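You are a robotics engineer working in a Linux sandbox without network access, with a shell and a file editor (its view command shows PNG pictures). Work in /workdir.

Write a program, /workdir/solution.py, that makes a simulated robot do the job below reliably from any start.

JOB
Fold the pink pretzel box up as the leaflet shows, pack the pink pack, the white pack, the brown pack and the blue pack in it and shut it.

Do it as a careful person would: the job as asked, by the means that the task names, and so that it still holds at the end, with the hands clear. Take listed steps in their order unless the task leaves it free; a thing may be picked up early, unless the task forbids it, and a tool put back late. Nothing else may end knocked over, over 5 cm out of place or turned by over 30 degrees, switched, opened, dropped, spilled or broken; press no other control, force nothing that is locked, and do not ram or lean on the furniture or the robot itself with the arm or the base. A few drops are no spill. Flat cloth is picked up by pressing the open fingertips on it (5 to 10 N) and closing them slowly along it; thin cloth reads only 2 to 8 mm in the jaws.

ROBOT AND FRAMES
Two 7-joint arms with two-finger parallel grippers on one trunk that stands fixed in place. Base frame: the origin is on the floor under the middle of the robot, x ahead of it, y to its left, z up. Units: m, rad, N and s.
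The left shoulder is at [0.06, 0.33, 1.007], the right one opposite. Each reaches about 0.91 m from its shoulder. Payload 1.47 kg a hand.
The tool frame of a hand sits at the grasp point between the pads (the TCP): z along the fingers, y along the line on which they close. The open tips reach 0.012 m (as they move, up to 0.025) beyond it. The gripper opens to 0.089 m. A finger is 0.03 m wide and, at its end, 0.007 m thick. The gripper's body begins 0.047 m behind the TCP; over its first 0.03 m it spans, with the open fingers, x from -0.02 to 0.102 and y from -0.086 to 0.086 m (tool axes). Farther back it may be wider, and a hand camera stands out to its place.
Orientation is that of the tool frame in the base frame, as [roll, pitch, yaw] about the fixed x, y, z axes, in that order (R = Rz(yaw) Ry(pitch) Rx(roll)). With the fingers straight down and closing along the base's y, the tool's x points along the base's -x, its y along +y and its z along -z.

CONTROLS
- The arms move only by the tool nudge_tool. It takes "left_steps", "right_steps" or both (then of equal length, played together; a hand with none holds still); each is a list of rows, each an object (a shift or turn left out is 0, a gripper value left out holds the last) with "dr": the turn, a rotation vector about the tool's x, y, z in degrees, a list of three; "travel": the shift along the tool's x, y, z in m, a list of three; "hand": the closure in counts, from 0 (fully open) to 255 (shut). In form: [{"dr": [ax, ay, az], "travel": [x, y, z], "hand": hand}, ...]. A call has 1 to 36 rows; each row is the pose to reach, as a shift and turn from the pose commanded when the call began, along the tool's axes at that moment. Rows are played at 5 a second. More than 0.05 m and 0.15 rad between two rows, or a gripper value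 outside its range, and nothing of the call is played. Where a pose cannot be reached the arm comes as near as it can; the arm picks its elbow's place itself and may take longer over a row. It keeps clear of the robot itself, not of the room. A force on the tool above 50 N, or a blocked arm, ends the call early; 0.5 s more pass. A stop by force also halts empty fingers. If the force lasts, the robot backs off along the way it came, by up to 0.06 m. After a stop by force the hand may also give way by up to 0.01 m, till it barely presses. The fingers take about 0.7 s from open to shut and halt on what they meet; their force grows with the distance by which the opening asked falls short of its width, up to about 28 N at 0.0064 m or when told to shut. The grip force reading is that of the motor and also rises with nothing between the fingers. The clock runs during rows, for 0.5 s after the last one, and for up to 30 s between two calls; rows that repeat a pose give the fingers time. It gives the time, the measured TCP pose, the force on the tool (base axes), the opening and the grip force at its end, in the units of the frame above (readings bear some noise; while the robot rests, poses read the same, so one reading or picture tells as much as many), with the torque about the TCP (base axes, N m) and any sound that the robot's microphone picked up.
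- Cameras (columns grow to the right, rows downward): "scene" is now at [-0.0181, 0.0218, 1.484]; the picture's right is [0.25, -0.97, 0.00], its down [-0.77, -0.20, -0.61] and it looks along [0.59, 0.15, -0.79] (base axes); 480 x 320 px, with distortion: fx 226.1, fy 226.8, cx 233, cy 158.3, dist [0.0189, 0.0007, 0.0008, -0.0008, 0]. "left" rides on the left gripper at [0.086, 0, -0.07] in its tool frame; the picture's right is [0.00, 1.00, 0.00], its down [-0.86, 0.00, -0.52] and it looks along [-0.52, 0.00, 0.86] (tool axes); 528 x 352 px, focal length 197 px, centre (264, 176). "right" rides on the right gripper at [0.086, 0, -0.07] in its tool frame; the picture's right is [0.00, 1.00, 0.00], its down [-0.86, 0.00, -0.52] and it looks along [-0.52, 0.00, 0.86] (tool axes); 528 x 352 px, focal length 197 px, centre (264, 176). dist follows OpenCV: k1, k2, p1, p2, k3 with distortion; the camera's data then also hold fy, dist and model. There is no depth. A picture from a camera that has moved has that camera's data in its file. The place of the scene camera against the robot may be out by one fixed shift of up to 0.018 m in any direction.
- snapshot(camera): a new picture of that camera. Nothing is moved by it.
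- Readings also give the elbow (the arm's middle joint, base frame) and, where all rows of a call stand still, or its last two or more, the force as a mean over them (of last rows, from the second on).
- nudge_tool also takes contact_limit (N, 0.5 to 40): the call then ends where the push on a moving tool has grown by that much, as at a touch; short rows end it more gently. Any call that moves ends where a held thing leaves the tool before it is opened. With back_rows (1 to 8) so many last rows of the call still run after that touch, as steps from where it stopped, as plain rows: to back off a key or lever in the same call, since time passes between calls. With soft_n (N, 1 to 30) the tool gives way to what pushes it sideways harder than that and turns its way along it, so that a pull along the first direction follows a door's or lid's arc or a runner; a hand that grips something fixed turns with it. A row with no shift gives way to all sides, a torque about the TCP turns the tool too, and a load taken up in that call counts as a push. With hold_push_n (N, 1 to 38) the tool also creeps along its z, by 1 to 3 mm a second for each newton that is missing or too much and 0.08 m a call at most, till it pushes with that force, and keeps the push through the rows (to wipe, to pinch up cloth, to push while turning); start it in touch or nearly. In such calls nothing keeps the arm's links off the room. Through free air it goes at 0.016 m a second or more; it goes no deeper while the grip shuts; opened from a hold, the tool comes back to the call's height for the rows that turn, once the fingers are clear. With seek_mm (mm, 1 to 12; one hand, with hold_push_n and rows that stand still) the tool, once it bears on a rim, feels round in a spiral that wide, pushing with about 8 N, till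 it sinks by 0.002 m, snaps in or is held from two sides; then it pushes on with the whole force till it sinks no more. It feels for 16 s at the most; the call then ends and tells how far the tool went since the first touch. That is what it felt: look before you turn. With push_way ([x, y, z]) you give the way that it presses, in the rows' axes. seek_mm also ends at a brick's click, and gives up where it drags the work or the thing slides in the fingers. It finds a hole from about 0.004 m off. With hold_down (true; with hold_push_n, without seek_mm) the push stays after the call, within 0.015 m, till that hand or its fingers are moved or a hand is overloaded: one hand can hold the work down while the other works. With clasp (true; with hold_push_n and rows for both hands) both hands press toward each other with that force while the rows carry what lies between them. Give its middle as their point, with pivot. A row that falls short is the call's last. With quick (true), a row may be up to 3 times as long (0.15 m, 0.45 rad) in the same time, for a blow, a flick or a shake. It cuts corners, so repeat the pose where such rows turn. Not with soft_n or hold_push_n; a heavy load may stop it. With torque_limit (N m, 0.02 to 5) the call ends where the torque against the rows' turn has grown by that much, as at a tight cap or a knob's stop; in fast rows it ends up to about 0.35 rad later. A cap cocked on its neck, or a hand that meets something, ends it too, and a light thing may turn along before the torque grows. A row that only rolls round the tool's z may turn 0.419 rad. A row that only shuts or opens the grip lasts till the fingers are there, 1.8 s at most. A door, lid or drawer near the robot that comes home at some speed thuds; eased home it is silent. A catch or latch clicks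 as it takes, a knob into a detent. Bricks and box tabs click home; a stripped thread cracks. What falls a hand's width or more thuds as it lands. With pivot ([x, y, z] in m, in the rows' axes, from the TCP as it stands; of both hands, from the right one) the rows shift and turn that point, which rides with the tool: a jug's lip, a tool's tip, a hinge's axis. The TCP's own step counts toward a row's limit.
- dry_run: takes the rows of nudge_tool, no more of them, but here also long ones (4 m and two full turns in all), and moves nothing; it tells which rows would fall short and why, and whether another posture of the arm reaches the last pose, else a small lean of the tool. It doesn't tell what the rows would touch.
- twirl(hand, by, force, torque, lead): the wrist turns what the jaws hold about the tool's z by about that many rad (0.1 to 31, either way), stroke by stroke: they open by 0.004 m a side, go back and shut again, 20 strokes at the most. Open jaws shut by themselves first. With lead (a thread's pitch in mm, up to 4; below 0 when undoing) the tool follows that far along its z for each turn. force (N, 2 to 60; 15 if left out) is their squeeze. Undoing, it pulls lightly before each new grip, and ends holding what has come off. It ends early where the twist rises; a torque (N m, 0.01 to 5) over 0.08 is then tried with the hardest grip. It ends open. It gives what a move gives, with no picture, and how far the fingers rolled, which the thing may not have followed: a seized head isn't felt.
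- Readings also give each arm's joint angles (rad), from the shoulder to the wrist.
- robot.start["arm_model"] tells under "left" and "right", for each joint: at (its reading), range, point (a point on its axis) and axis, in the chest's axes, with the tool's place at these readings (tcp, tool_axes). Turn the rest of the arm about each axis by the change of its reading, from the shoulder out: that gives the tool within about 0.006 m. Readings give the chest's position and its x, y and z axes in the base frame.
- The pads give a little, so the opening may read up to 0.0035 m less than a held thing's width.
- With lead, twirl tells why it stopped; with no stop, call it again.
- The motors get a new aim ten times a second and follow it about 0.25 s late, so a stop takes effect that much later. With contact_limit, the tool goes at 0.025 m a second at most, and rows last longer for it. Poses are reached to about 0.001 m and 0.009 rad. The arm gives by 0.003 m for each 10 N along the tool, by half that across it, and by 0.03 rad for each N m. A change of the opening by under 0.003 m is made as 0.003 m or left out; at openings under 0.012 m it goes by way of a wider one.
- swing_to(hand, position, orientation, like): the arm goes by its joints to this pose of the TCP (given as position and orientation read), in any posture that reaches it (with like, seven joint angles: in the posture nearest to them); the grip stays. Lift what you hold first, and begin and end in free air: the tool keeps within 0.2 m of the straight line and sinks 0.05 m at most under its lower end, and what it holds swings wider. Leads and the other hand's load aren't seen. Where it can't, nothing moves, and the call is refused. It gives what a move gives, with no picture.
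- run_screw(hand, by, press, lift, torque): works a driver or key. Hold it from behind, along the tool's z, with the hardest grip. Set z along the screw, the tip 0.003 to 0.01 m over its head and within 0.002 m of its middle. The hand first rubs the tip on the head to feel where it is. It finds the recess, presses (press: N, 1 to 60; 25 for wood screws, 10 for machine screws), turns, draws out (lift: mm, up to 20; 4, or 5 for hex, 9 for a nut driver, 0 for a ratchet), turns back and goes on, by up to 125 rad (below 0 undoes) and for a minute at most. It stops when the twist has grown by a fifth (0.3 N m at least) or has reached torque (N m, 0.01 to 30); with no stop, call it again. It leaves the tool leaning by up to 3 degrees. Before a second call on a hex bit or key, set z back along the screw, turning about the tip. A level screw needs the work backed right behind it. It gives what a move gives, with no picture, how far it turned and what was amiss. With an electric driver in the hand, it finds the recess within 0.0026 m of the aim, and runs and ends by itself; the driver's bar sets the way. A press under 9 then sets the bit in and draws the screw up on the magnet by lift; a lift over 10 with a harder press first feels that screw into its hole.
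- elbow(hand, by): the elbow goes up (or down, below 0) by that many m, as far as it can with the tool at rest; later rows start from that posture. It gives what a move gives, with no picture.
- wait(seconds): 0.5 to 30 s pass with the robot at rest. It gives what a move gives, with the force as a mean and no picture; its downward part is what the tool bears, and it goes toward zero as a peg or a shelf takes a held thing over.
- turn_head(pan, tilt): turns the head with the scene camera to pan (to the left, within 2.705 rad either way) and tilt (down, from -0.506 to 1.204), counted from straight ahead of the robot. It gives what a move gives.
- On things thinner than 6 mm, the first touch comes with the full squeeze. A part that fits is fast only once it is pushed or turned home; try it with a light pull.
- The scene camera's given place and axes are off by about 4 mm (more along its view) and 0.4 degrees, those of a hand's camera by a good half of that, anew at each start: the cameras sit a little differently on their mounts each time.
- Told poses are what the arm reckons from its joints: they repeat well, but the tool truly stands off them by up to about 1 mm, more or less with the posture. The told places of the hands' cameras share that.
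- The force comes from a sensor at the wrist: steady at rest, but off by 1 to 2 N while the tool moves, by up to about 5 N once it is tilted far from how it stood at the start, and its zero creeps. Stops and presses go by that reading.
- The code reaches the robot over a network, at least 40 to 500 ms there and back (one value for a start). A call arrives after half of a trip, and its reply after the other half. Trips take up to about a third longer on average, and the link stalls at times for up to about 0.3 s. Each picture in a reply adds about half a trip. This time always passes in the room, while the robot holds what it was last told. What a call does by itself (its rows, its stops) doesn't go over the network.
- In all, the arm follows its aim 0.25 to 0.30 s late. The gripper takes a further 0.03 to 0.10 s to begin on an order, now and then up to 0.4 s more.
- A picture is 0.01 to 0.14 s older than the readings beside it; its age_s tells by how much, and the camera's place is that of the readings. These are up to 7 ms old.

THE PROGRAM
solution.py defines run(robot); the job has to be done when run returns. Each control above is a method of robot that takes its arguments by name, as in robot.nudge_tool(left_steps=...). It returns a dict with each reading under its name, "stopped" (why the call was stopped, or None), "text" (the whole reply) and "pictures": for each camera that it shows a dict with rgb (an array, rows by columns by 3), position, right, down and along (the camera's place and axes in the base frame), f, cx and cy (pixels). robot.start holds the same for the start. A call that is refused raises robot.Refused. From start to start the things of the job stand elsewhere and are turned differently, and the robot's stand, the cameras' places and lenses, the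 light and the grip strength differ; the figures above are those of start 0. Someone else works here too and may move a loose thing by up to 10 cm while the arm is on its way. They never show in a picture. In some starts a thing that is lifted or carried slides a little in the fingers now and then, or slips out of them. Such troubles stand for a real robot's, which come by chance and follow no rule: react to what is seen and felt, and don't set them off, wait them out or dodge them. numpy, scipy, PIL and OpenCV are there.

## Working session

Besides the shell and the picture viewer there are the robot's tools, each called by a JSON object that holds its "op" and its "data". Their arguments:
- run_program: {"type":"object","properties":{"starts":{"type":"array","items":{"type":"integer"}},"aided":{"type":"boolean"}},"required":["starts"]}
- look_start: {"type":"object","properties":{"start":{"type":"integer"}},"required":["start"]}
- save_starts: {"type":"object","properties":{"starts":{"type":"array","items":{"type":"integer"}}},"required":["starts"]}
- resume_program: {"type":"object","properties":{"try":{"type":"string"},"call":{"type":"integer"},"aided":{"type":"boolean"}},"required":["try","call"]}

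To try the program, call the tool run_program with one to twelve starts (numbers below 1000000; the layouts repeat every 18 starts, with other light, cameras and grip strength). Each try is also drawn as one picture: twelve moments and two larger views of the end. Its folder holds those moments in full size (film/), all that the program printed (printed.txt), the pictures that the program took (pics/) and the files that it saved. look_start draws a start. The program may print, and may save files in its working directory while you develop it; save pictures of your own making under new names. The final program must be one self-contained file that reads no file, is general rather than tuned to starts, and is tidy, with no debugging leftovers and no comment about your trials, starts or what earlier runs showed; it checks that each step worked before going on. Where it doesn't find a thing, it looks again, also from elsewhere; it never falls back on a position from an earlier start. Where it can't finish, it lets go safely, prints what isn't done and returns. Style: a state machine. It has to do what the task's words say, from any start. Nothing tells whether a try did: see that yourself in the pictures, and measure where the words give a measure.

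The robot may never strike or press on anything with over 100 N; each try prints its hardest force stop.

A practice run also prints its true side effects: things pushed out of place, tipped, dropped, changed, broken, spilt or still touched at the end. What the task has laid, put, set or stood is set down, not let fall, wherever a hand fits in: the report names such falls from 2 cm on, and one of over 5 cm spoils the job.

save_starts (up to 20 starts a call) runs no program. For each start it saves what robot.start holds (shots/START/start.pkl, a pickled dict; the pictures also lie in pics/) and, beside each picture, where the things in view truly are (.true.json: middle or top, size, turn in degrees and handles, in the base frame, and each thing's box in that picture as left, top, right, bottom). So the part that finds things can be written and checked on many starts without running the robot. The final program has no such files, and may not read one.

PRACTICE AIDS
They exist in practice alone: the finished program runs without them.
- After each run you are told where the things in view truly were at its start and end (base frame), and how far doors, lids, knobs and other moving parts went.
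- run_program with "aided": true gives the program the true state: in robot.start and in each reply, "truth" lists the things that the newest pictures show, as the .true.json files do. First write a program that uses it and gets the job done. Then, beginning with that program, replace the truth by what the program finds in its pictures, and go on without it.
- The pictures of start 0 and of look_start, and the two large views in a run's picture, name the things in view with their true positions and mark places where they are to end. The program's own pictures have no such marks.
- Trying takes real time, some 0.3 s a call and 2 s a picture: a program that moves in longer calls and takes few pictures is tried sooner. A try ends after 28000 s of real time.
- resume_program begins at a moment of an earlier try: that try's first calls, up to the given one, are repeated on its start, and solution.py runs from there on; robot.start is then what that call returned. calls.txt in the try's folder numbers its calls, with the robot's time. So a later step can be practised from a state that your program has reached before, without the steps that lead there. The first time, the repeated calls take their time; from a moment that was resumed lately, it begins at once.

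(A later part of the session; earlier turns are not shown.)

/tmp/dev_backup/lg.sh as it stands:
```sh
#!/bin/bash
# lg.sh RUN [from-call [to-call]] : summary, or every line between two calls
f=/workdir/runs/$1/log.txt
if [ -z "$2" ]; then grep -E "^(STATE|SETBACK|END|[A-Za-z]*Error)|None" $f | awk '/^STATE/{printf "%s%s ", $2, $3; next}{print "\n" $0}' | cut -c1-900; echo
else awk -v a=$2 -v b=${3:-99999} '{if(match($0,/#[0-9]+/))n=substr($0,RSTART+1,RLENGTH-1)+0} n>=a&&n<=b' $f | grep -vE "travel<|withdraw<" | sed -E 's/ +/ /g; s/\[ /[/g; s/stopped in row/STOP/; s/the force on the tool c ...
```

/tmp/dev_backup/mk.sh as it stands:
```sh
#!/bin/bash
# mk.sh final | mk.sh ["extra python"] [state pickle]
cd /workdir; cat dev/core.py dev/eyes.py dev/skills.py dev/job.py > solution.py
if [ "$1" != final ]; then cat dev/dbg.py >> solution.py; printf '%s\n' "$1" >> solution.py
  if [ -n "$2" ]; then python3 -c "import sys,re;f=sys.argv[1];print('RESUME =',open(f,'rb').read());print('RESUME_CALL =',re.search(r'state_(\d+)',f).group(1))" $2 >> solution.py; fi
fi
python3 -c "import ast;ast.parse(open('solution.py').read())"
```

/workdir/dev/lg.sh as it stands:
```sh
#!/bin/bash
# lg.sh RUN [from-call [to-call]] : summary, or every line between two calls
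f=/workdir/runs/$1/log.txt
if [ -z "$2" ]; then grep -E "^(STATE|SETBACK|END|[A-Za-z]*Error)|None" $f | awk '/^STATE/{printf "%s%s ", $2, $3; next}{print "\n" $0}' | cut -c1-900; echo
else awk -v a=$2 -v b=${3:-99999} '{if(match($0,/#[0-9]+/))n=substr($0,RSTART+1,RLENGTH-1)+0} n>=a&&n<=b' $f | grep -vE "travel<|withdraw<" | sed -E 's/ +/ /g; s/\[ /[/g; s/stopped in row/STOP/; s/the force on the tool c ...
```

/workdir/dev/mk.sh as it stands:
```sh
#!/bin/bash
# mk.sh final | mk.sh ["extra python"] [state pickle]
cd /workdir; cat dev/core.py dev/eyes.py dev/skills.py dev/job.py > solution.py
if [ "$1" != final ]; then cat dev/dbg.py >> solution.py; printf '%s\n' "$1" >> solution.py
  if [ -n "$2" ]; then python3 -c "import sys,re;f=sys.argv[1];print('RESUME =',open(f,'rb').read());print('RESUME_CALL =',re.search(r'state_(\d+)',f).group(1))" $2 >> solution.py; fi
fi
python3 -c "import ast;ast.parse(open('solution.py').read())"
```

{"op": "run_program", "data": {"starts": [108,109,110,111,112,113]}}

```text
start 108: the program ran to its end; ended at 1017 s after 685 calls; force stops 0; side effects: none; picture: runs/095_start108/film.png
truly, at the start (base frame, m): pink pretzel box middle [0.529, 0.304, 0.741], turned -11.0 degrees; pink pack middle [0.572, 0.052, 0.75], turned -117.0 degrees; pink pretzel box inside top [0.529, 0.305, 0.742], turned -11.0 degrees; white pack middle [0.582, -0.062, 0.75], turned 173.0 degrees; brown pack middle [0.721, 0.142, 0.75], turned 111.0 degrees; blue pack middle [0.457, -0.044, 0.75], turned -59.0 degrees; white tray middle [0.61, -0.24, 0.75], turned -90.0 degrees; pink pretzel box inner wall middle [0.498, 0.134, 0.741], turned to -0.0 degrees (shut 90.0, open 0.0); pink pretzel box left side middle [0.42, 0.324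, 0.741], turned to -0.0 degrees (shut 90.0, open 0.0); pink pretzel box left front ear middle [0.4, 0.212, 0.741], turned to -0.0 degrees (shut 90.0, open 0.0); pink pretzel box wall top middle [0.503, 0.163, 0.741], turned to -0.0 degrees (shut 90.0, open 0.0); pink pretzel box left back ear middle [0.441, 0.436, 0.741], turned to 0.0 degrees (shut 90.0, open 0.0); pink pretzel box front wall middle [0.508, 0.192, 0.741], turned to -0.0 degrees (shut 90.0, open 0.0); pink pretzel box right front ear middle [0.617, 0.172, 0.741], turned to -0.0 degrees (shut 90.0, open 0.0); pink pretzel box back wall middle [0.55, 0.416, 0.741], turned to -0.0 degrees (shut 90.0, open 0.0); pink pretzel box right side middle [0.638, 0.284, 0.741], turned to -0.0 degrees (shut 90.0, open 0.0)
truly, at the end (base frame, m): pink pretzel box middle [0.486, 0.136, 0.741], turned -14.0 degrees; pink pack middle [0.485, -0.446, 0.75], turned -90.0 degrees; pink pretzel box inside top [0.486, 0.137, 0.742], turned -14.0 degrees; white pack middle [0.627, -0.429, 0.75], turned 180.0 degrees; brown pack middle [0.485, -0.575, 0.75], turned 90.0 degrees; blue pack middle [0.446, -0.214, 0.75], turned -90.0 degrees; pink pretzel box left back ear middle [0.444, 0.247, 0.775], turned to 64.4 degrees (shut 90.0, open 0.0); pink pretzel box right back ear middle [0.575, 0.214, 0.775], turned to 63.5 degrees (shut 90.0, open 0.0); pink pretzel box inner wall middle [0.449, -0.011, 0.797], turned to 1.1 degrees (shut 90.0, open 0.0); pink pretzel box back wall middle [0.513, 0.247, 0.741], turned to -0.2 degrees (shut 90.0, open 0.0); pink pretzel box left side middle [0.396, 0.158, 0.767], turned to 71.6 degrees (shut 90.0, open 0.0); pink pretzel box right side middle [0.575, 0.114, 0.767], turned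 to 71.3 degrees (shut 90.0, open 0.0); pink pretzel box wall top middle [0.454, 0.01, 0.778], turned to 1.0 degrees (shut 90.0, open 0.0); pink pretzel box lid middle [0.54, 0.354, 0.741], turned to 0.2 degrees (shut 90.0, open 0.0); pink pretzel box right front ear middle [0.527, 0.034, 0.776], turned to 81.3 degrees (shut 90.0, open 0.0); pink pretzel box front wall middle [0.459, 0.032, 0.759], turned to 40.4 degrees (shut 90.0, open 0.0)
truly, parts that move: pink pretzel box inner wall turns from 90 (shut) to 0 (open) degrees: -0 at the start, -0 to 6.5 on the way, 1.1 at the end; pink pretzel box left side turns from 90 (shut) to 0 (open) degrees: -0 at the start, -0 to 144.5 on the way, 71.6 at the end; pink pretzel box left front ear turns from 90 (shut) to 0 (open) degrees: -0 at the start, -11.4 to 162.9 on the way, 83.2 at the end; pink pretzel box wall top turns from 90 (shut) to 0 (open) degrees: -0 at the start, -0.1 to 7.1 on the way, 1 at the end; pink pretzel box left back ear turns from 90 (shut) to 0 (open) degrees: 0 at the start, -11.4 to 164.8 on the way, 64.4 at the end; pink pretzel box front wall turns from 90 (shut) to 0 (open) degrees: -0 at the start, -0 to 95.7 on the way, 40.4 at the end; pink pretzel box right front ear turns from 90 (shut) to 0 (open) degrees: -0 at the start, -6.5 to 160.4 on the way, 81.3 at the end; pink pretzel box back wall turns from 90 (shut) to 0 (open) degrees: -0 at the start, -0.2 to 2.2 on the way, -0.2 at the end
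lock_front: the left hand did not come down on the card
lock_front: the left hand did not come down on the card
lock_front: the left hand did not come down on the card
lock_front: the left hand did not come down on the card
lock_front: the left hand did not come down on the card
lock_front: the left hand did not come down on the card
lock_front: the left hand did not come down on the card
lock_front: the left hand did not come down on the card
lock_front: the left hand did not come down on the card
Not done: the inner wall is not in its slots, the back wall is not up, the wings and the flap are not in, not every pack is in the box, the lid is not shut.

start 109: the program ran to its end; ended at 950 s after 525 calls; force stops 0; side effects: none; picture: runs/095_start109/film.png
truly, at the start (base frame, m): pink pretzel box middle [0.543, 0.095, 0.741], turned 38.0 degrees; pink pack middle [0.421, -0.138, 0.75], turned -95.0 degrees; pink pretzel box inside top [0.542, 0.095, 0.742], turned 38.0 degrees; white pack middle [0.395, -0.265, 0.75], turned -103.0 degrees; brown pack middle [0.649, -0.163, 0.75], turned 68.0 degrees; blue pack middle [0.591, -0.254, 0.75], turned 101.0 degrees; pink pretzel box left back ear middle [0.386, 0.116, 0.741], turned to 0.0 degrees (shut 90.0, open 0.0); pink pretzel box back wall middle [0.473, 0.185, 0.741], turned to -0.0 degrees (shut 90.0, open 0.0); white tray middle [0.51, -0.44, 0.75], turned -90.0 degrees; pink pretzel box left side middle [0.456, 0.027, 0.741], turned to -0.0 degrees (shut 90.0, open 0.0); pink pretzel box left lid wing middle [0.322, 0.212, 0.741], turned to 0.0 degrees (shut 90.0, open 0.0); pink pretzel box lid middle [0.405, 0.272, 0.741], turned to 0.0 degrees (shut 90.0, open 0.0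); pink pretzel box right back ear middle [0.56, 0.252, 0.741], turned to 0.0 degrees (shut 90.0, open 0.0); pink pretzel box right side middle [0.63, 0.163, 0.741], turned to -0.0 degrees (shut 90.0, open 0.0); pink pretzel box left front ear middle [0.526, -0.063, 0.741], turned to -0.0 degrees (shut 90.0, open 0.0); pink pretzel box front wall middle [0.613, 0.004, 0.741], turned to -0.0 degrees (shut 90.0, open 0.0)
truly, at the end (base frame, m): pink pretzel box middle [0.429, -0.023, 0.741], turned 18.0 degrees; pink pretzel box wall top middle [0.455, -0.104, 0.795], turned to 85.9 degrees (shut 90.0, open 0.0); pink pretzel box front wall middle [0.455, -0.106, 0.768], turned to 89.5 degrees (shut 90.0, open 0.0); pink pretzel box lid flap middle [0.453, -0.098, 0.774], turned to 88.2 degrees (shut 90.0, open 0.0); pink pretzel box inner wall middle [0.454, -0.102, 0.769], turned to 93.3 degrees (shut 90.0, open 0.0); pink pretzel box lid middle [0.427, -0.018, 0.796], turned to 91.6 degrees (shut 90.0, open 0.0); pink pretzel box right lid wing middle [0.505, 0.002, 0.774], turned to 90.5 degrees (shut 90.0, open 0.0); pink pretzel box right side middle [0.508, 0.002, 0.768], turned to 90.5 degrees (shut 90.0, open 0.0); pink pretzel box left lid wing middle [0.352, -0.046, 0.774], turned to 90.3 degrees (shut 90.0, open 0.0); pink pretzel box left side middle [0.349, -0.049, 0.768], turned to 89.4 degrees (shut 90.0, open 0.0); white tray middle [0.51, -0.44, 0.75], turned -90.0 degrees; pink pretzel box back wall middle [0.402, 0.061, 0.768], turned to 87.8 degrees (shut 90.0, open 0.0); box leaflet middle [0.867, 0.028, 0.873], turned -91.0 degrees
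truly, parts that move: pink pretzel box left back ear turns from 90 (shut) to 0 (open) degrees: 0 at the start, -10.7 to 172 on the way, 91.4 at the end; pink pretzel box back wall turns from 90 (shut) to 0 (open) degrees: -0 at the start, -2.9 to 90.5 on the way, 87.8 at the end; pink pretzel box left side turns from 90 (shut) to 0 (open) degrees: -0 at the start, -0 to 143.9 on the way, 89.4 at the end; pink pretzel box left lid wing turns from 90 (shut) to 0 (open) degrees: 0 at the start, 0 to 172 on the way, 90.3 at the end; pink pretzel box lid turns from 90 (shut) to 0 (open) degrees: 0 at the start, 0 to 91.6 on the way, 91.6 at the end; pink pretzel box right back ear turns from 90 (shut) to 0 (open) degrees: 0 at the start, -9 to 172 on the way, 91.1 at the end; pink pretzel box right side turns from 90 (shut) to 0 (open) degrees: -0 at the start, -0 to 143.2 on the way, 90.5 at the end; pink pretzel box left front ear turns from 90 (shut) to 0 (open) degrees: -0 at the start, -10.7 to 163.7 on the way, 89.6 at the end
align: the box would not come to its station
Done.

start 110: the program ran to its end; ended at 757 s after 455 calls; force stops 0; side effects: none; picture: runs/095_start110/film.png
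truly, at the start (base frame, m): pink pretzel box middle [0.475, 0.174, 0.741], turned 18.0 degrees; pink pack middle [0.48, -0.075, 0.75], turned -88.0 degrees; pink pretzel box inside top [0.475, 0.176, 0.742], turned 18.0 degrees; white pack middle [0.436, -0.156, 0.75], turned -103.0 degrees; brown pack middle [0.651, -0.046, 0.75], turned -104.0 degrees; blue pack middle [0.625, -0.168, 0.75], turned -104.0 degrees; pink pretzel box left side middle [0.37, 0.141, 0.741], turned to -0.0 degrees (shut 90.0, open 0.0); pink pretzel box front wall middle [0.51, 0.066, 0.741], turned to -0.0 degrees (shut 90.0, open 0.0); pink pretzel box left front ear middle [0.405, 0.032, 0.741], turned to -0.0 degrees (shut 90.0, open 0.0); pink pretzel box back wall middle [0.44, 0.283, 0.741], turned to -0.0 degrees (shut 90.0, open 0.0); pink pretzel box left back ear middle [0.335, 0.249, 0.741], turned to 0.0 degrees (shut 90.0, open 0.0); pink pretzel box wall top middle [0.519, 0.038, 0.741], turned to -0.0 degrees (shut 90.0, open 0.0); pink pretzel box right side middle [0.58, 0.208, 0.741], turned to -0.0 degrees (shut 90.0, open 0.0); pink pretzel box inner wall middle [0.527, 0.01, 0.741], turned to -0.0 degrees (shut 90.0, open 0.0); pink pretzel box right front ear middle [0.615, 0.099, 0.741], turned to -0.0 degrees (shut 90.0, open 0.0); pink pretzel box right back ear middle [0.545, 0.316, 0.741], turned to 0.0 degrees (shut 90.0, open 0.0)
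truly, at the end (base frame, m): pink pretzel box middle [0.481, 0.001, 0.741], turned 18.0 degrees; pink pretzel box wall top middle [0.508, -0.08, 0.795], turned to 85.7 degrees (shut 90.0, open 0.0); pink pretzel box front wall middle [0.508, -0.082, 0.768], turned to 89.5 degrees (shut 90.0, open 0.0); pink pretzel box lid flap middle [0.506, -0.074, 0.774], turned to 88.5 degrees (shut 90.0, open 0.0); pink pretzel box inner wall middle [0.507, -0.077, 0.769], turned to 93.5 degrees (shut 90.0, open 0.0); pink pretzel box lid middle [0.479, 0.006, 0.796], turned to 91.4 degrees (shut 90.0, open 0.0); white tray middle [0.56, -0.34, 0.75], turned -90.0 degrees; pink pretzel box right lid wing middle [0.556, 0.027, 0.775], turned to 90.8 degrees (shut 90.0, open 0.0); pink pretzel box right side middle [0.56, 0.027, 0.768], turned to 90.3 degrees (shut 90.0, open 0.0); pink pretzel box left lid wing middle [0.404, -0.023, 0.775], turned to 89.4 degrees (shut 90.0, open 0.0); pink pretzel box left side middle [0.401, -0.026, 0.768], turned to 89.5 degrees (shut 90.0, open 0.0); pink pretzel box back wall middle [0.453, 0.084, 0.768], turned to 87.9 degrees (shut 90.0, open 0.0); box leaflet middle [0.862, 0.087, 0.873], turned -75.0 degrees
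truly, parts that move: pink pretzel box left side turns from 90 (shut) to 0 (open) degrees: -0 at the start, -0 to 144.5 on the way, 89.5 at the end; pink pretzel box front wall turns from 90 (shut) to 0 (open) degrees: -0 at the start, -0 to 96.5 on the way, 89.5 at the end; pink pretzel box left front ear turns from 90 (shut) to 0 (open) degrees: -0 at the start, -11.8 to 162.4 on the way, 89.6 at the end; pink pretzel box back wall turns from 90 (shut) to 0 (open) degrees: -0 at the start, -2 to 90.5 on the way, 87.9 at the end; pink pretzel box left back ear turns from 90 (shut) to 0 (open) degrees: 0 at the start, -11.8 to 172 on the way, 92.5 at the end; pink pretzel box wall top turns from 90 (shut) to 0 (open) degrees: -0 at the start, -0.1 to 88.4 on the way, 85.7 at the end; pink pretzel box right side turns from 90 (shut) to 0 (open) degrees: -0 at the start, -0 to 141.1 on the way, 90.3 at the end; pink pretzel box inner wall turns from 90 (shut) to 0 (open) degrees: -0 at the start, -0 to 108.6 on the way, 93.5 at the end
Done.

start 111: the program ran to its end; ended at 716 s after 403 calls; force stops 0; side effects: none; picture: runs/095_start111/film.png
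truly, at the start (base frame, m): pink pretzel box middle [0.634, 0.12, 0.741], turned -27.0 degrees; pink pack middle [0.531, -0.15, 0.75], turned -164.0 degrees; pink pretzel box inside top [0.634, 0.121, 0.742], turned -27.0 degrees; white pack middle [0.539, -0.263, 0.75], turned -175.0 degrees; brown pack middle [0.728, -0.155, 0.75], turned -79.0 degrees; blue pack middle [0.699, -0.234, 0.75], turned -96.0 degrees; pink pretzel box left side middle [0.535, 0.17, 0.741], turned to -0.0 degrees (shut 90.0, open 0.0); pink pretzel box left front ear middle [0.484, 0.068, 0.741], turned to -0.0 degrees (shut 90.0, open 0.0); pink pretzel box left back ear middle [0.587, 0.271, 0.741], turned to 0.0 degrees (shut 90.0, open 0.0); pink pretzel box front wall middle [0.582, 0.018, 0.741], turned to -0.0 degrees (shut 90.0, open 0.0); pink pretzel box wall top middle [0.569, -0.008, 0.741], turned to -0.0 degrees (shut 90.0, open 0.0); pink pretzel box inner wall middle [0.556, -0.034, 0.741], turned to -0.0 degrees (shut 90.0, open 0.0); pink pretzel box back wall middle [0.685, 0.222, 0.741], turned to -0.0 degrees (shut 90.0, open 0.0); pink pretzel box left lid wing middle [0.647, 0.37, 0.741], turned to 0.0 degrees (shut 90.0, open 0.0); pink pretzel box right side middle [0.732, 0.07, 0.741], turned to -0.0 degrees (shut 90.0, open 0.0); pink pretzel box right front ear middle [0.681, -0.032, 0.741], turned to -0.0 degrees (shut 90.0, open 0.0)
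truly, at the end (base frame, m): pink pretzel box middle [0.583, 0.017, 0.741], turned 18.0 degrees; pink pretzel box wall top middle [0.609, -0.064, 0.795], turned to 85.5 degrees (shut 90.0, open 0.0); pink pretzel box lid flap middle [0.607, -0.058, 0.774], turned to 88.5 degrees (shut 90.0, open 0.0); pink pretzel box front wall middle [0.61, -0.066, 0.768], turned to 89.5 degrees (shut 90.0, open 0.0); pink pretzel box inner wall middle [0.608, -0.061, 0.769], turned to 93.7 degrees (shut 90.0, open 0.0); pink pretzel box lid middle [0.581, 0.022, 0.796], turned to 91.3 degrees (shut 90.0, open 0.0); pink pretzel box right lid wing middle [0.658, 0.043, 0.775], turned to 90.6 degrees (shut 90.0, open 0.0); pink pretzel box right side middle [0.662, 0.043, 0.768], turned to 90.2 degrees (shut 90.0, open 0.0); pink pretzel box left lid wing middle [0.505, -0.006, 0.775], turned to 88.2 degrees (shut 90.0, open 0.0); pink pretzel box left side middle [0.503, -0.009, 0.768], turned to 89.4 degrees (shut 90.0, open 0.0); pink pretzel box back wall middle [0.555, 0.101, 0.768], turned to 87.9 degrees (shut 90.0, open 0.0); white tray middle [0.66, -0.44, 0.75], turned -90.0 degrees; box leaflet middle [0.94, 0.03, 0.873], turned -103.0 degrees; fountain auger middle [0.78, 0.52, 0.815], turned -90.0 degrees; small fountain tier middle [0.675, 0.57, 0.753], turned -90.0 degrees
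truly, parts that move: pink pretzel box left side turns from 90 (shut) to 0 (open) degrees: -0 at the start, -0 to 142.3 on the way, 89.4 at the end; pink pretzel box left front ear turns from 90 (shut) to 0 (open) degrees: -0 at the start, -7.3 to 161.8 on the way, 89.6 at the end; pink pretzel box left back ear turns from 90 (shut) to 0 (open) degrees: 0 at the start, -7.3 to 172 on the way, 90.8 at the end; pink pretzel box front wall turns from 90 (shut) to 0 (open) degrees: -0 at the start, -0 to 95.7 on the way, 89.5 at the end; pink pretzel box wall top turns from 90 (shut) to 0 (open) degrees: -0 at the start, -0.1 to 88.3 on the way, 85.5 at the end; pink pretzel box inner wall turns from 90 (shut) to 0 (open) degrees: -0 at the start, -0 to 107.9 on the way, 93.7 at the end; pink pretzel box back wall turns from 90 (shut) to 0 (open) degrees: -0 at the start, -1.9 to 90.5 on the way, 87.9 at the end; pink pretzel box left lid wing turns from 90 (shut) to 0 (open) degrees: 0 at the start, 0 to 169.3 on the way, 88.2 at the end
Done.

start 112: the program ran to its end; ended at 855 s after 500 calls; force stops 0; side effects: none; picture: runs/095_start112/film.png
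truly, at the start (base frame, m): pink pretzel box middle [0.502, 0.188, 0.741], turned -10.0 degrees; pink pack middle [0.423, -0.148, 0.75], turned 108.0 degrees; pink pretzel box inside top [0.502, 0.19, 0.742], turned -10.0 degrees; white pack middle [0.672, -0.209, 0.75], turned -157.0 degrees; brown pack middle [0.612, -0.057, 0.75], turned -7.0 degrees; blue pack middle [0.563, -0.175, 0.75], turned -71.0 degrees; pink pretzel box left side middle [0.393, 0.208, 0.741], turned to -0.0 degrees (shut 90.0, open 0.0); pink pretzel box left front ear middle [0.373, 0.096, 0.741], turned to -0.0 degrees (shut 90.0, open 0.0); pink pretzel box front wall middle [0.482, 0.076, 0.741], turned to -0.0 degrees (shut 90.0, open 0.0); pink pretzel box wall top middle [0.476, 0.047, 0.741], turned to -0.0 degrees (shut 90.0, open 0.0); pink pretzel box inner wall middle [0.471, 0.019, 0.741], turned to -0.0 degrees (shut 90.0, open 0.0); pink pretzel box left back ear middle [0.414, 0.32, 0.741], turned to 0.0 degrees (shut 90.0, open 0.0); pink pretzel box back wall middle [0.523, 0.301, 0.741], turned to -0.0 degrees (shut 90.0, open 0.0); pink pretzel box right side middle [0.611, 0.168, 0.741], turned to -0.0 degrees (shut 90.0, open 0.0); pink pretzel box right front ear middle [0.59, 0.056, 0.741], turned to -0.0 degrees (shut 90.0, open 0.0); pink pretzel box right back ear middle [0.631, 0.28, 0.741], turned to 0.0 degrees (shut 90.0, open 0.0)
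truly, at the end (base frame, m): pink pretzel box middle [0.433, -0.019, 0.741], turned 18.0 degrees; pink pretzel box wall top middle [0.459, -0.1, 0.795], turned to 85.7 degrees (shut 90.0, open 0.0); pink pretzel box lid flap middle [0.457, -0.094, 0.775], turned to 88.4 degrees (shut 90.0, open 0.0); pink pretzel box front wall middle [0.459, -0.102, 0.768], turned to 89.5 degrees (shut 90.0, open 0.0); pink pretzel box inner wall middle [0.458, -0.097, 0.769], turned to 93.5 degrees (shut 90.0, open 0.0); white tray middle [0.509, -0.343, 0.75], turned -91.0 degrees; pink pretzel box lid middle [0.431, -0.014, 0.796], turned to 91.4 degrees (shut 90.0, open 0.0); pink pretzel box right lid wing middle [0.509, 0.007, 0.775], turned to 89.2 degrees (shut 90.0, open 0.0); pink pretzel box right side middle [0.512, 0.007, 0.768], turned to 90.4 degrees (shut 90.0, open 0.0); pink pretzel box left lid wing middle [0.356, -0.042, 0.775], turned to 89.3 degrees (shut 90.0, open 0.0); pink pretzel box left side middle [0.353, -0.045, 0.768], turned to 89.4 degrees (shut 90.0, open 0.0); pink pretzel box back wall middle [0.405, 0.065, 0.768], turned to 87.8 degrees (shut 90.0, open 0.0)
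truly, parts that move: pink pretzel box left side turns from 90 (shut) to 0 (open) degrees: -0 at the start, -0.1 to 144.2 on the way, 89.4 at the end; pink pretzel box left front ear turns from 90 (shut) to 0 (open) degrees: -0 at the start, -11.2 to 165 on the way, 89.6 at the end; pink pretzel box front wall turns from 90 (shut) to 0 (open) degrees: -0 at the start, -0 to 96.1 on the way, 89.5 at the end; pink pretzel box wall top turns from 90 (shut) to 0 (open) degrees: -0 at the start, -0 to 88.4 on the way, 85.7 at the end; pink pretzel box inner wall turns from 90 (shut) to 0 (open) degrees: -0 at the start, -0 to 108.2 on the way, 93.5 at the end; pink pretzel box left back ear turns from 90 (shut) to 0 (open) degrees: 0 at the start, -11.1 to 172 on the way, 90.4 at the end; pink pretzel box back wall turns from 90 (shut) to 0 (open) degrees: -0 at the start, -2 to 90.5 on the way, 87.8 at the end; pink pretzel box right side turns from 90 (shut) to 0 (open) degrees: -0 at the start, -0 to 143.7 on the way, 90.4 at the end
fill: the right hand lost what it held
Done.

start 113: the program ran to its end; ended at 757 s after 477 calls; force stops 0; side effects: none; picture: runs/095_start113/film.png
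truly, at the start (base frame, m): pink pretzel box middle [0.558, 0.169, 0.741], turned -6.0 degrees; pink pack middle [0.46, -0.017, 0.752], turned 82.0 degrees; pink pretzel box inside top [0.558, 0.17, 0.742], turned -6.0 degrees; white pack middle [0.556, -0.144, 0.75], turned -37.0 degrees; brown pack middle [0.683, -0.051, 0.75], turned -103.0 degrees; blue pack middle [0.785, -0.077, 0.75], turned -50.0 degrees; pink pretzel box left side middle [0.448, 0.181, 0.741], turned to 0.0 degrees (shut 90.0, open 0.0); pink pretzel box left front ear middle [0.436, 0.067, 0.741], turned to 0.0 degrees (shut 90.0, open 0.0); pink pretzel box left back ear middle [0.46, 0.293, 0.741], turned to 0.0 degrees (shut 90.0, open 0.0); pink pretzel box front wall middle [0.546, 0.056, 0.741], turned to -0.0 degrees (shut 90.0, open 0.0); pink pretzel box wall top middle [0.543, 0.026, 0.741], turned to -0.0 degrees (shut 90.0, open 0.0); pink pretzel box back wall middle [0.569, 0.283, 0.741], turned to 0.0 degrees (shut 90.0, open 0.0); pink pretzel box inner wall middle [0.54, -0.002, 0.741], turned to -0.0 degrees (shut 90.0, open 0.0); pink pretzel box right side middle [0.668, 0.158, 0.741], turned to -0.0 degrees (shut 90.0, open 0.0); pink pretzel box left lid wing middle [0.48, 0.407, 0.741], turned to 0.0 degrees (shut 90.0, open 0.0); pink pretzel box right front ear middle [0.656, 0.045, 0.741], turned to -0.0 degrees (shut 90.0, open 0.0)
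truly, at the end (base frame, m): pink pretzel box middle [0.533, 0.018, 0.741], turned 18.0 degrees; pink pretzel box wall top middle [0.56, -0.063, 0.795], turned to 85.6 degrees (shut 90.0, open 0.0); pink pretzel box lid flap middle [0.558, -0.057, 0.775], turned to 88.4 degrees (shut 90.0, open 0.0); pink pretzel box front wall middle [0.561, -0.065, 0.768], turned to 89.5 degrees (shut 90.0, open 0.0); pink pretzel box inner wall middle [0.559, -0.06, 0.769], turned to 93.6 degrees (shut 90.0, open 0.0); pink pretzel box right front ear middle [0.611, -0.046, 0.768], turned to 89.6 degrees (shut 90.0, open 0.0); pink pretzel box lid middle [0.531, 0.023, 0.796], turned to 91.3 degrees (shut 90.0, open 0.0); pink pretzel box right lid wing middle [0.609, 0.044, 0.775], turned to 89.4 degrees (shut 90.0, open 0.0); white tray middle [0.61, -0.34, 0.75], turned -90.0 degrees; pink pretzel box right side middle [0.612, 0.044, 0.768], turned to 89.8 degrees (shut 90.0, open 0.0); pink pretzel box left lid wing middle [0.456, -0.006, 0.775], turned to 89.0 degrees (shut 90.0, open 0.0); pink pretzel box left side middle [0.454, -0.009, 0.768], turned to 89.4 degrees (shut 90.0, open 0.0); pink pretzel box back wall middle [0.505, 0.101, 0.768], turned to 87.7 degrees (shut 90.0, open 0.0)
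truly, parts that move: pink pretzel box left side turns from 90 (shut) to 0 (open) degrees: 0 at the start, 0 to 143.4 on the way, 89.4 at the end; pink pretzel box left front ear turns from 90 (shut) to 0 (open) degrees: 0 at the start, -9.3 to 164 on the way, 89.6 at the end; pink pretzel box left back ear turns from 90 (shut) to 0 (open) degrees: 0 at the start, -9.3 to 172 on the way, 90.4 at the end; pink pretzel box front wall turns from 90 (shut) to 0 (open) degrees: -0 at the start, -0 to 95.9 on the way, 89.5 at the end; pink pretzel box wall top turns from 90 (shut) to 0 (open) degrees: -0 at the start, -0 to 88.3 on the way, 85.6 at the end; pink pretzel box back wall turns from 90 (shut) to 0 (open) degrees: 0 at the start, -2 to 90.5 on the way, 87.7 at the end; pink pretzel box inner wall turns from 90 (shut) to 0 (open) degrees: -0 at the start, -0 to 109.4 on the way, 93.6 at the end; pink pretzel box right side turns from 90 (shut) to 0 (open) degrees: -0 at the start, -0 to 144 on the way, 89.8 at the end
Done.
```

View /workdir/runs/095_start108/film.png

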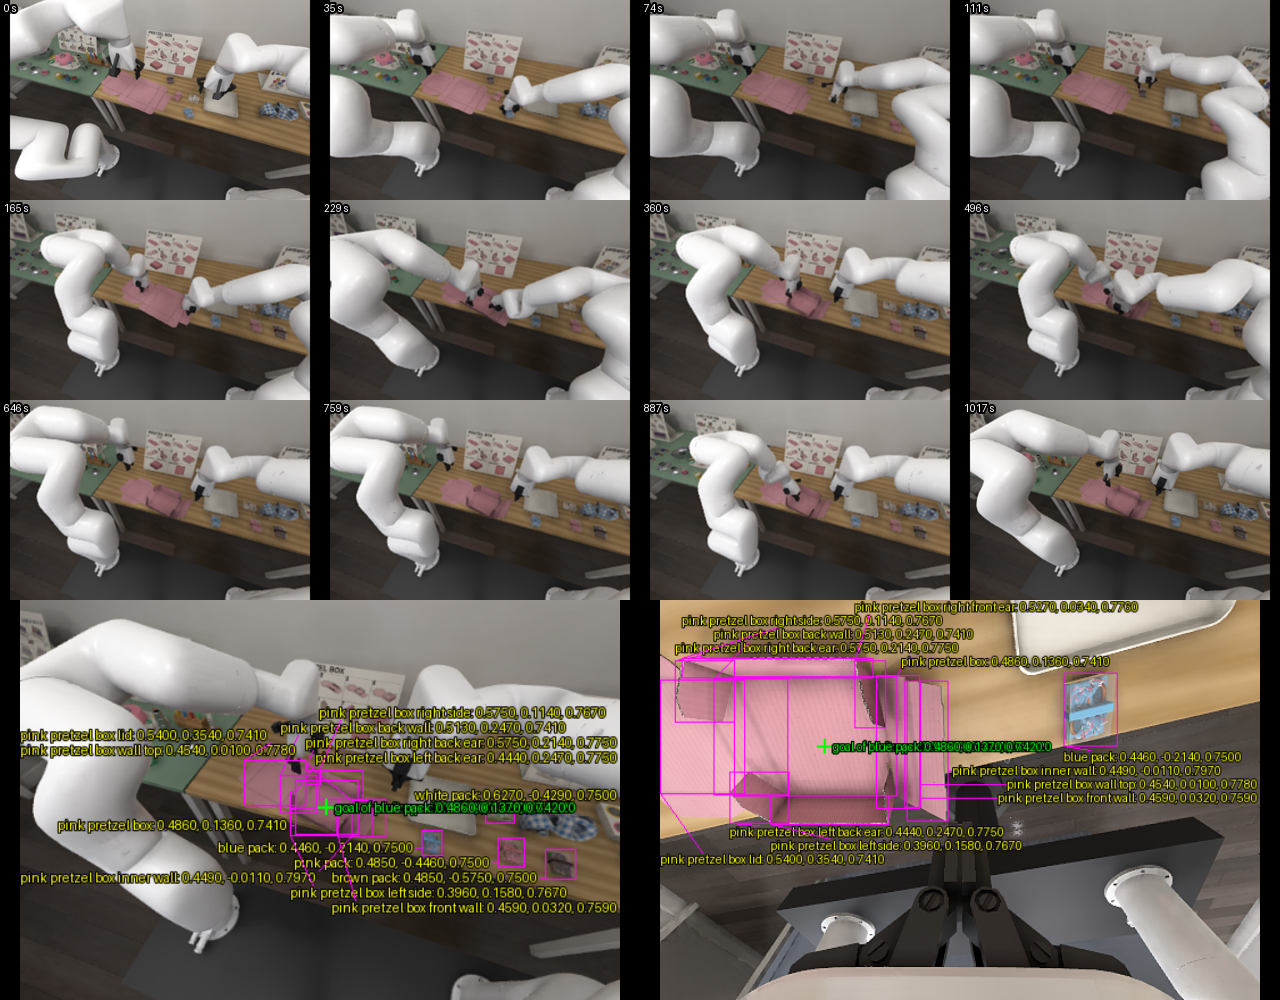

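```bash
cd /workdir && cp solution.py dev/bak2/solution_095.py; ls runs/095_start108 runs/095_start108/pics | head -120; sed -n 170,260p runs/095_start108/calls.txt | cut -c1-220
```

```text
runs/095_start108:
calls.txt
film
film.png
pics
printed.txt
solution.py

runs/095_start108/pics:
000_left.json
000_left.png
000_right.json
000_right.png
000_scene.json
000_scene.png
008_left.json
008_left.png
009_right.json
009_right.png
011_left.json
011_left.png
014_left.json
014_left.png
018_right.json
018_right.png
022_right.json
022_right.png
024_right.json
024_right.png
038_right.json
038_right.png
040_right.json
040_right.png
054_right.json
054_right.png
056_right.json
056_right.png
070_right.json
070_right.png
073_right.json
073_right.png
086_right.json
086_right.png
088_right.json
088_right.png
099_left.json
099_left.png
119_left.json
119_left.png
136_left.json
136_left.png
137_left.json
137_left.png
139_left.json
139_left.png
148_left.json
148_left.png
160_left.json
160_left.png
170_left.json
170_left.png
186_left.json
186_left.png
190_right.json
190_right.png
191_right.json
191_right.png
193_right.json
193_right.png
202_right.json
202_right.png
218_right.json
218_right.png
227_right.json
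227_right.png
242_right.json
242_right.png
246_left.json
246_left.png
247_right.json
247_right.png
250_right.json
250_right.png
270_left.json
270_left.png
271_right.json
271_right.png
273_left.json
273_left.png
275_right.json
275_right.png
277_right.json
277_right.png
286_right.json
286_right.png
300_right.json
300_right.png
305_left.json
305_left.png
306_right.json
306_right.png
309_right.json
309_right.png
328_left.json
328_left.png
329_right.json
329_right.png
331_left.json
331_left.png
333_right.json
333_right.png
335_right.json
335_right.png
344_right.json
344_right.png
359_right.json
359_right.png
363_left.json
363_left.png
364_right.json
170 280.1 s nudge_tool
171 281.6 s swing_to
172 282.6 s nudge_tool
173 284.2 s nudge_tool
174 289.4 s nudge_tool
175 291.4 s nudge_tool
176 293.6 s swing_to
177 294.6 s nudge_tool
178 296.1 s nudge_tool
179 301.3 s nudge_tool
180 303.3 s nudge_tool
181 304.1 s nudge_tool
182 306.0 s swing_to
183 306.1 s snapshot
184 307.7 s swing_to
185 309.7 s nudge_tool
186 311.6 s nudge_tool
187 312.6 s nudge_tool
188 317.8 s nudge_tool
189 321.1 s nudge_tool
190 323.1 s swing_to
191 323.2 s snapshot
192 324.8 s nudge_tool
193 327.4 s swing_to
194 328.2 s nudge_tool
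195 329.4 s nudge_tool
196 331.2 s nudge_tool
197 332.3 s nudge_tool
198 334.6 s swing_to
199 336.2 s nudge_tool
200 337.4 s nudge_tool
201 339.3 s nudge_tool
202 341.1 s nudge_tool
203 342.1 s nudge_tool
204 344.1 s swing_to
205 344.2 s snapshot
206 346.7 s nudge_tool
207 347.9 s nudge_tool
208 349.4 s swing_to
209 349.5 s snapshot
210 349.7 s snapshot
211 352.8 s swing_to
212 354.8 s nudge_tool
213 354.9 s snapshot
214 356.0 s nudge_tool
215 357.3 s nudge_tool
216 359.5 s nudge_tool
217 360.4 s nudge_tool
218 362.6 s nudge_tool
219 363.4 s nudge_tool
220 364.8 s nudge_tool
221 367.4 s nudge_tool
222 368.3 s nudge_tool
223 369.1 s nudge_tool
224 371.1 s nudge_tool
225 372.4 s nudge_tool
226 373.6 s nudge_tool
227 376.1 s swing_to
228 377.8 s nudge_tool
229 378.8 s nudge_tool
230 380.2 s swing_to
231 380.3 s snapshot
232 380.5 s snapshot
233 385.3 s swing_to
234 385.4 s snapshot
235 387.7 s swing_to
236 387.8 s snapshot
237 390.2 s swing_to
238 390.3 s snapshot
239 392.2 s nudge_tool
240 395.3 s nudge_tool
241 397.5 s nudge_tool
242 398.4 s nudge_tool
243 400.6 s nudge_tool
244 401.4 s nudge_tool
245 402.9 s nudge_tool
246 403.0 s snapshot
247 404.7 s nudge_tool
248 406.5 s swing_to
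249 407.3 s nudge_tool
250 408.5 s nudge_tool
251 410.4 s nudge_tool
252 411.5 s nudge_tool
253 413.2 s swing_to
254 414.1 s nudge_tool
255 415.4 s nudge_tool
256 417.2 s nudge_tool
257 418.4 s nudge_tool
258 419.2 s nudge_tool
259 421.2 s swing_to
260 421.4 s snapshot
```

```bash
cd /workdir && dev/mk.sh "MAX_FAILS=1; STOP_AT=('raise_back',)"
```

```text
(no output)
```

{"op": "run_program", "data": {"starts": [108,109], "aided": true}}

```text
start 108: the program ran to its end; ended at 443 s after 275 calls; force stops 0; side effects: wb box right back ear is still touched; wb box left back ear is still touched; picture: runs/096_start108/film.png
truly, at the start (base frame, m): pink pretzel box middle [0.529, 0.304, 0.741], turned -11.0 degrees; pink pack middle [0.572, 0.052, 0.75], turned -117.0 degrees; pink pretzel box inside top [0.529, 0.305, 0.742], turned -11.0 degrees; white pack middle [0.582, -0.062, 0.75], turned 173.0 degrees; brown pack middle [0.721, 0.142, 0.75], turned 111.0 degrees; blue pack middle [0.457, -0.044, 0.75], turned -59.0 degrees; white tray middle [0.61, -0.24, 0.75], turned -90.0 degrees; pink pretzel box inner wall middle [0.498, 0.134, 0.741], turned to -0.0 degrees (shut 90.0, open 0.0); pink pretzel box left side middle [0.42, 0.324, 0.741], turned to -0.0 degrees (shut 90.0, open 0.0); pink pretzel box left front ear middle [0.4, 0.212, 0.741], turned to -0.0 degrees (shut 90.0, open 0.0); pink pretzel box wall top middle [0.503, 0.163, 0.741], turned to -0.0 degrees (shut 90.0, open 0.0); pink pretzel box left back ear middle [0.441, 0.436, 0.741], turned to 0.0 degrees (shut 90.0, open 0.0); pink pretzel box front wall middle [0.508, 0.192, 0.741], turned to -0.0 degrees (shut 90.0, open 0.0); pink pretzel box right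 front ear middle [0.617, 0.172, 0.741], turned to -0.0 degrees (shut 90.0, open 0.0); pink pretzel box back wall middle [0.55, 0.416, 0.741], turned to -0.0 degrees (shut 90.0, open 0.0); pink pretzel box right side middle [0.638, 0.284, 0.741], turned to -0.0 degrees (shut 90.0, open 0.0)
truly, at the end (base frame, m): pink pretzel box middle [0.483, 0.132, 0.741], turned -16.0 degrees; pink pack middle [0.484, -0.445, 0.75], turned -90.0 degrees; pink pretzel box inside top [0.483, 0.133, 0.742], turned -16.0 degrees; white pack middle [0.625, -0.429, 0.75], turned 180.0 degrees; brown pack middle [0.485, -0.575, 0.75], turned 90.0 degrees; blue pack middle [0.447, -0.215, 0.75], turned -90.0 degrees; pink pretzel box right back ear middle [0.56, 0.204, 0.767], turned to 79.4 degrees (shut 90.0, open 0.0); pink pretzel box back wall middle [0.514, 0.242, 0.741], turned to 0.2 degrees (shut 90.0, open 0.0); pink pretzel box left back ear middle [0.455, 0.234, 0.767], turned to 78.5 degrees (shut 90.0, open 0.0); pink pretzel box right side middle [0.563, 0.109, 0.768], turned to 91.5 degrees (shut 90.0, open 0.0); pink pretzel box left side middle [0.404, 0.155, 0.768], turned to 91.5 degrees (shut 90.0, open 0.0); pink pretzel box inner wall middle [0.442, -0.012, 0.8], turned to 1.3 degrees (shut 90.0, open 0.0); pink pretzel box lid middle [0.545, 0.348, 0.741], turned to -0.0 degrees (shut 90.0, open 0.0); pink pretzel box wall top middle [0.448, 0.008, 0.78], turned to 1.3 degrees (shut 90.0, open 0.0); pink pretzel box right lid wing middle [0.643, 0.324, 0.741], turned to 0.0 degrees (shut 90.0, open 0.0); pink pretzel box right front ear middle [0.511, 0.035, 0.768], turned to 88.8 degrees (shut 90.0, open 0.0)
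truly, parts that move: pink pretzel box inner wall turns from 90 (shut) to 0 (open) degrees: -0 at the start, -0 to 6.6 on the way, 1.3 at the end; pink pretzel box left side turns from 90 (shut) to 0 (open) degrees: -0 at the start, -0 to 143.3 on the way, 91.5 at the end; pink pretzel box left front ear turns from 90 (shut) to 0 (open) degrees: -0 at the start, -9.1 to 162.7 on the way, 82.7 at the end; pink pretzel box wall top turns from 90 (shut) to 0 (open) degrees: -0 at the start, -0 to 7.2 on the way, 1.3 at the end; pink pretzel box left back ear turns from 90 (shut) to 0 (open) degrees: 0 at the start, -9.1 to 164.2 on the way, 78.5 at the end; pink pretzel box front wall turns from 90 (shut) to 0 (open) degrees: -0 at the start, -0 to 95.7 on the way, 41.9 at the end; pink pretzel box right front ear turns from 90 (shut) to 0 (open) degrees: -0 at the start, -8.2 to 160.6 on the way, 88.8 at the end; pink pretzel box back wall turns from 90 (shut) to 0 (open) degrees: -0 at the start, -0 to 0.2 on the way, 0.2 at the end
lock_front: the left hand did not come down on the card
ABORT lock_front the left hand did not come down on the card
Not done: the inner wall is not in its slots, the back wall is not up, the wings and the flap are not in, not every pack is in the box, the lid is not shut.

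start 109: the program ran to its end; ended at 507 s after 275 calls; force stops 0; side effects: none; picture: runs/096_start109/film.png
truly, at the start (base frame, m): pink pretzel box middle [0.543, 0.095, 0.741], turned 38.0 degrees; pink pack middle [0.421, -0.138, 0.75], turned -95.0 degrees; pink pretzel box inside top [0.542, 0.095, 0.742], turned 38.0 degrees; white pack middle [0.395, -0.265, 0.75], turned -103.0 degrees; brown pack middle [0.649, -0.163, 0.75], turned 68.0 degrees; blue pack middle [0.591, -0.254, 0.75], turned 101.0 degrees; pink pretzel box left back ear middle [0.386, 0.116, 0.741], turned to 0.0 degrees (shut 90.0, open 0.0); pink pretzel box back wall middle [0.473, 0.185, 0.741], turned to -0.0 degrees (shut 90.0, open 0.0); white tray middle [0.51, -0.44, 0.75], turned -90.0 degrees; pink pretzel box left side middle [0.456, 0.027, 0.741], turned to -0.0 degrees (shut 90.0, open 0.0); pink pretzel box left lid wing middle [0.322, 0.212, 0.741], turned to 0.0 degrees (shut 90.0, open 0.0); pink pretzel box lid middle [0.405, 0.272, 0.741], turned to 0.0 degrees (shut 90.0, open 0.0); pink pretzel box right back ear middle [0.56, 0.252, 0.741], turned to 0.0 degrees (shut 90.0, open 0.0); pink pretzel box right side middle [0.63, 0.163, 0.741], turned to -0.0 degrees (shut 90.0, open 0.0); pink pretzel box left front ear middle [0.526, -0.063, 0.741], turned to -0.0 degrees (shut 90.0, open 0.0); pink pretzel box front wall middle [0.613, 0.004, 0.741], turned to -0.0 degrees (shut 90.0, open 0.0)
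truly, at the end (base frame, m): pink pretzel box middle [0.432, -0.019, 0.741], turned 18.0 degrees; pink pack middle [0.345, -0.386, 0.75], turned -90.0 degrees; pink pretzel box inside top [0.432, -0.018, 0.742], turned 18.0 degrees; white pack middle [0.395, -0.265, 0.75], turned -103.0 degrees; brown pack middle [0.544, -0.636, 0.75], turned 0.0 degrees; blue pack middle [0.591, -0.254, 0.75], turned 101.0 degrees; pink pretzel box wall top middle [0.458, -0.1, 0.795], turned to 86.8 degrees (shut 90.0, open 0.0); pink pretzel box inner wall middle [0.457, -0.097, 0.769], turned to 92.4 degrees (shut 90.0, open 0.0); pink pretzel box front wall middle [0.459, -0.102, 0.768], turned to 89.5 degrees (shut 90.0, open 0.0); pink pretzel box left front ear middle [0.406, -0.117, 0.768], turned to 89.6 degrees (shut 90.0, open 0.0); pink pretzel box right side middle [0.511, 0.007, 0.768], turned to 91.0 degrees (shut 90.0, open 0.0); pink pretzel box left side middle [0.352, -0.045, 0.768], turned to 89.1 degrees (shut 90.0, open 0.0); pink pretzel box lid flap middle [0.33, 0.296, 0.741], turned to 0.0 degrees (shut 90.0, open 0.0); pink pretzel box lid middle [0.363, 0.195, 0.741], turned to 0.0 degrees (shut 90.0, open 0.0); pink pretzel box left back ear middle [0.352, 0.048, 0.768], turned to 82.5 degrees (shut 90.0, open 0.0); pink pretzel box right back ear middle [0.457, 0.082, 0.767], turned to 81.5 degrees (shut 90.0, open 0.0)
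truly, parts that move: pink pretzel box left back ear turns from 90 (shut) to 0 (open) degrees: 0 at the start, -11.7 to 165.7 on the way, 82.5 at the end; pink pretzel box back wall turns from 90 (shut) to 0 (open) degrees: -0 at the start, -2.8 to 0.8 on the way, -0 at the end; pink pretzel box left side turns from 90 (shut) to 0 (open) degrees: -0 at the start, -0.1 to 144.5 on the way, 89.1 at the end; pink pretzel box left lid wing turns from 90 (shut) to 0 (open) degrees: 0 at the start, 0 to 0.1 on the way, 0.1 at the end; pink pretzel box lid turns from 90 (shut) to 0 (open) degrees: 0 at the start, 0 to 0.1 on the way, 0 at the end; pink pretzel box right back ear turns from 90 (shut) to 0 (open) degrees: 0 at the start, -8.4 to 164 on the way, 81.5 at the end; pink pretzel box right side turns from 90 (shut) to 0 (open) degrees: -0 at the start, -0 to 143 on the way, 91 at the end; pink pretzel box left front ear turns from 90 (shut) to 0 (open) degrees: -0 at the start, -11.7 to 164.1 on the way, 89.6 at the end
Not done: the back wall is not up, the wings and the flap are not in, not every pack is in the box, the lid is not shut.
```

```bash
cd /workdir && dev/lg.sh 096_start108; dev/lg.sh 096_start108 228 | tail -45; echo; for r in runs/09[136]_start*; do echo -n "$r: "; grep -A12 "lock_front #" $r/log.txt >/dev/null; grep -E "l press<settle_on" $r/log.txt | grep -E "w8[89]" | tail -1 | cut -c1-150; done
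```

```text
survey#0 clear#14 clear#26 clear#39 clear#52 clear#65 clear#78 align#78 fold_sides#111 fold_ears#140 raise_front#183 lock_front#191 
SETBACK lock_front the left hand did not come down on the card
survey#225 clear#232 align#232 lock_front#234 
SETBACK lock_front the left hand did not come down on the card

END 443.4 ['lock_front', 'raise_back', 'fold_wings', 'fill', 'shut']

STATE align #232 t381
 #233 t386 l stand_by<align [10.5 289.3 165.3] F[0.2 0.2 0.1] w0.0 
 FIT [36] [484 130 -15.9] 0.93 err [-0.2 -0.3] -0.1 fw=43 wt=2 fs=75(74) fbe=83(81) ffe=87 ns=73 nbe=80(80) nfe=87 
STATE lock_front #234 t386
 #235 t389 r stand_by<pin [10.5 -190.6 165.3] F[0.3 -0.4 0.2] w0.0 
 FIT [37] [485 129 -16.0] 0.92 err [1.1 -1.2] 0.0 fw=44(42) wt=-1(1) fs=75 fbe=83 ffe=87(82) ns=74 nbe=79 nfe=87(83) 
 #237 t391 l pin<square_sides [-0.1 45.5 109.8] F[-0.4 -1.1 -1.1] w0.0 
 FIT [38] [485 129 -16.0] 0.93 err [0.7 -1.4] 0.0 fw=44(42) wt=-1(1) fs=75(74) fbe=83(81) ffe=87(82) ns=74(74) nbe=78(80) nfe=88(83) 
 #239 t393 l move<apply [0.5 44.7 69.9] F[-0.3 -1.3 -1. ] w0.0 
 #240 t396 l move<lower [0.3 44.8 9.6] F[0. 0. 0.3] w0.0 
 #241 t398 l move<press [0.9 44.9 2. ] F[-4.7 0.4 13.8] w0.0 
 #242 t399 l move<settle_on [-1.7 45.4 2.6] F[3.7 -0.1 9. ] w0.0 fw=42 
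 #243 t402 l move<press [-1.8 45.8 1.8] F[-5. -1. 28.5] w0.0 
 #244 t402 l move<settle_on [-1.8 45.7 1.9] F[1. -0.9 26.1] w0.0 
 #245 t404 l move<press [-1.9 45.8 1.9] F[0.8 -1.8 29.6] w0.0 
 FIT [39] [483 131 -15.9] 0.92 err [0.5 -1. ] 0.1 fw=44(42) wt=-2(1) fs=75(74) fbe=83(81) ffe=87(82) ns=74(74) nbe=79(80) nfe=88(83) 
 #247 t406 r move<square_sides [11.3 -190.4 165. ] F[0.5 -0.6 -0.4] w0.0 
 #248 t407 r straighten_side<square_sides [139.9 -49.7 90.5] F[0.2 -0.5 -0.1] w0.0 
 #249 t408 r move<travel [139.4 -50. 84.9] F[0.3 -0.7 0. ] w0.0 
 #250 t409 r move<straighten_side [139.2 -49.9 35.7] F[0.5 -0.5 0.3] w0.0 
 #251 t411 r move<straighten_side [119.1 -50.6 40. ] F[-0.1 -0.5 0. ] w0.0 
 #252 t412 r move<straighten_side [123.2 -49.9 89.8] F[-0.1 -0.9 -0.4] w0.0 
 #253 t414 r straighten_side<square_sides [-139.3 -50.2 90.2] F[0.5 -0.6 0.2] w0.0 
 #254 t415 r move<travel [-139.4 -50.5 84.6] F[0.3 -0.7 0.1] w0.0 
 #255 t416 r move<straighten_side [-139.2 -50.1 36. ] F[0.4 -0.7 0.1] w0.0 
 #256 t418 r move<straighten_side [-118.8 -50.1 39.7] F[0.3 -0.3 0. ] w0.0 
 #257 t419 r move<straighten_side [-123.8 -50.3 90.2] F[0.5 -0.7 0.1] w0.0 
 #258 t420 r move<travel [-123. -49.5 109.5] F[-0. -0.7 0. ] w0.0 
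 #259 t421 r stand_by<square_sides [10.5 -190.9 164.6] F[0.4 -0.7 0. ] w0.0 
 #261 t424 l move<withdraw [-0.3 44.7 27.2] F[-0.2 0.2 -0.2] w0.0 
 #262 t425 l move<withdraw [-0.8 44.6 110.7] F[-0.5 0.5 -0.3] w0.0 
 #263 t427 l stand_by<unpin [10.5 289.2 164.4] F[0.1 1. 1.1] w0.0 
 FIT [42] [483 131 -16.0] 0.92 err [0.4 -1.2] -0.0 fw=44(42) wt=-1(1) fs=74 fbe=83 ffe=87(82) ns=74 nbe=79 nfe=89(83) 
 #266 t431 l pin<square_sides [0.4 88.1 110. ] F[0.3 1.3 1.1] w0.0 
 #267 t433 l move<travel [-0.8 88.1 97.3] F[0.4 1.3 1. ] w88.8 
 FIT [43] [483 131 -15.9] 0.93 err [0.4 -1.1] 0.0 fw=44(42) wt=-1(1) fs=74(74) fbe=83(81) ffe=87(82) ns=74(74) nbe=79(80) nfe=89 
 #269 t435 l move<apply [-0.8 88.4 74.9] F[0.6 1.3 1.3] w88.8 
 #270 t436 l move<lower [-0.2 87.8 59.8] F[-0.1 0.2 -0.2] w88.8 fbe=81 
 #271 t438 l move<press [1.6 88.5 50.7] F[-0.2 0.3 3.3] w90.3 fs=82 ns=83 
 #272 t439 l move<settle_on [1.1 88.7 50.6] F[0. -0.1 3.1] w90.3 
 #273 t441 l move<press [4.3 89. 38.4] F[-0.8 0.5 13.3] w90.7 fs=92 ns=92 ffe=89 
 #274 t442 l move<settle_on [4.3 89.1 38.4] F[-0.7 0.5 13.2] w90.7 
 #275 t443 l move<press [5. 89.3 37.7] F[0.2 0.5 14.5] w90.7 
SETBACK lock_front the left hand did not come down on the card
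END 443.4 ['lock_front', 'raise_back', 'fold_wings', 'fill', 'shut']

runs/091_start18: runs/091_start19: runs/091_start20: runs/091_start21: runs/091_start22: runs/091_start23: runs/091_start24: runs/091_start25: runs/093_start26: runs/093_start27: runs/093_start28: runs/093_start29: runs/093_start37: runs/093_start38: runs/096_start108: runs/096_start109: 
```

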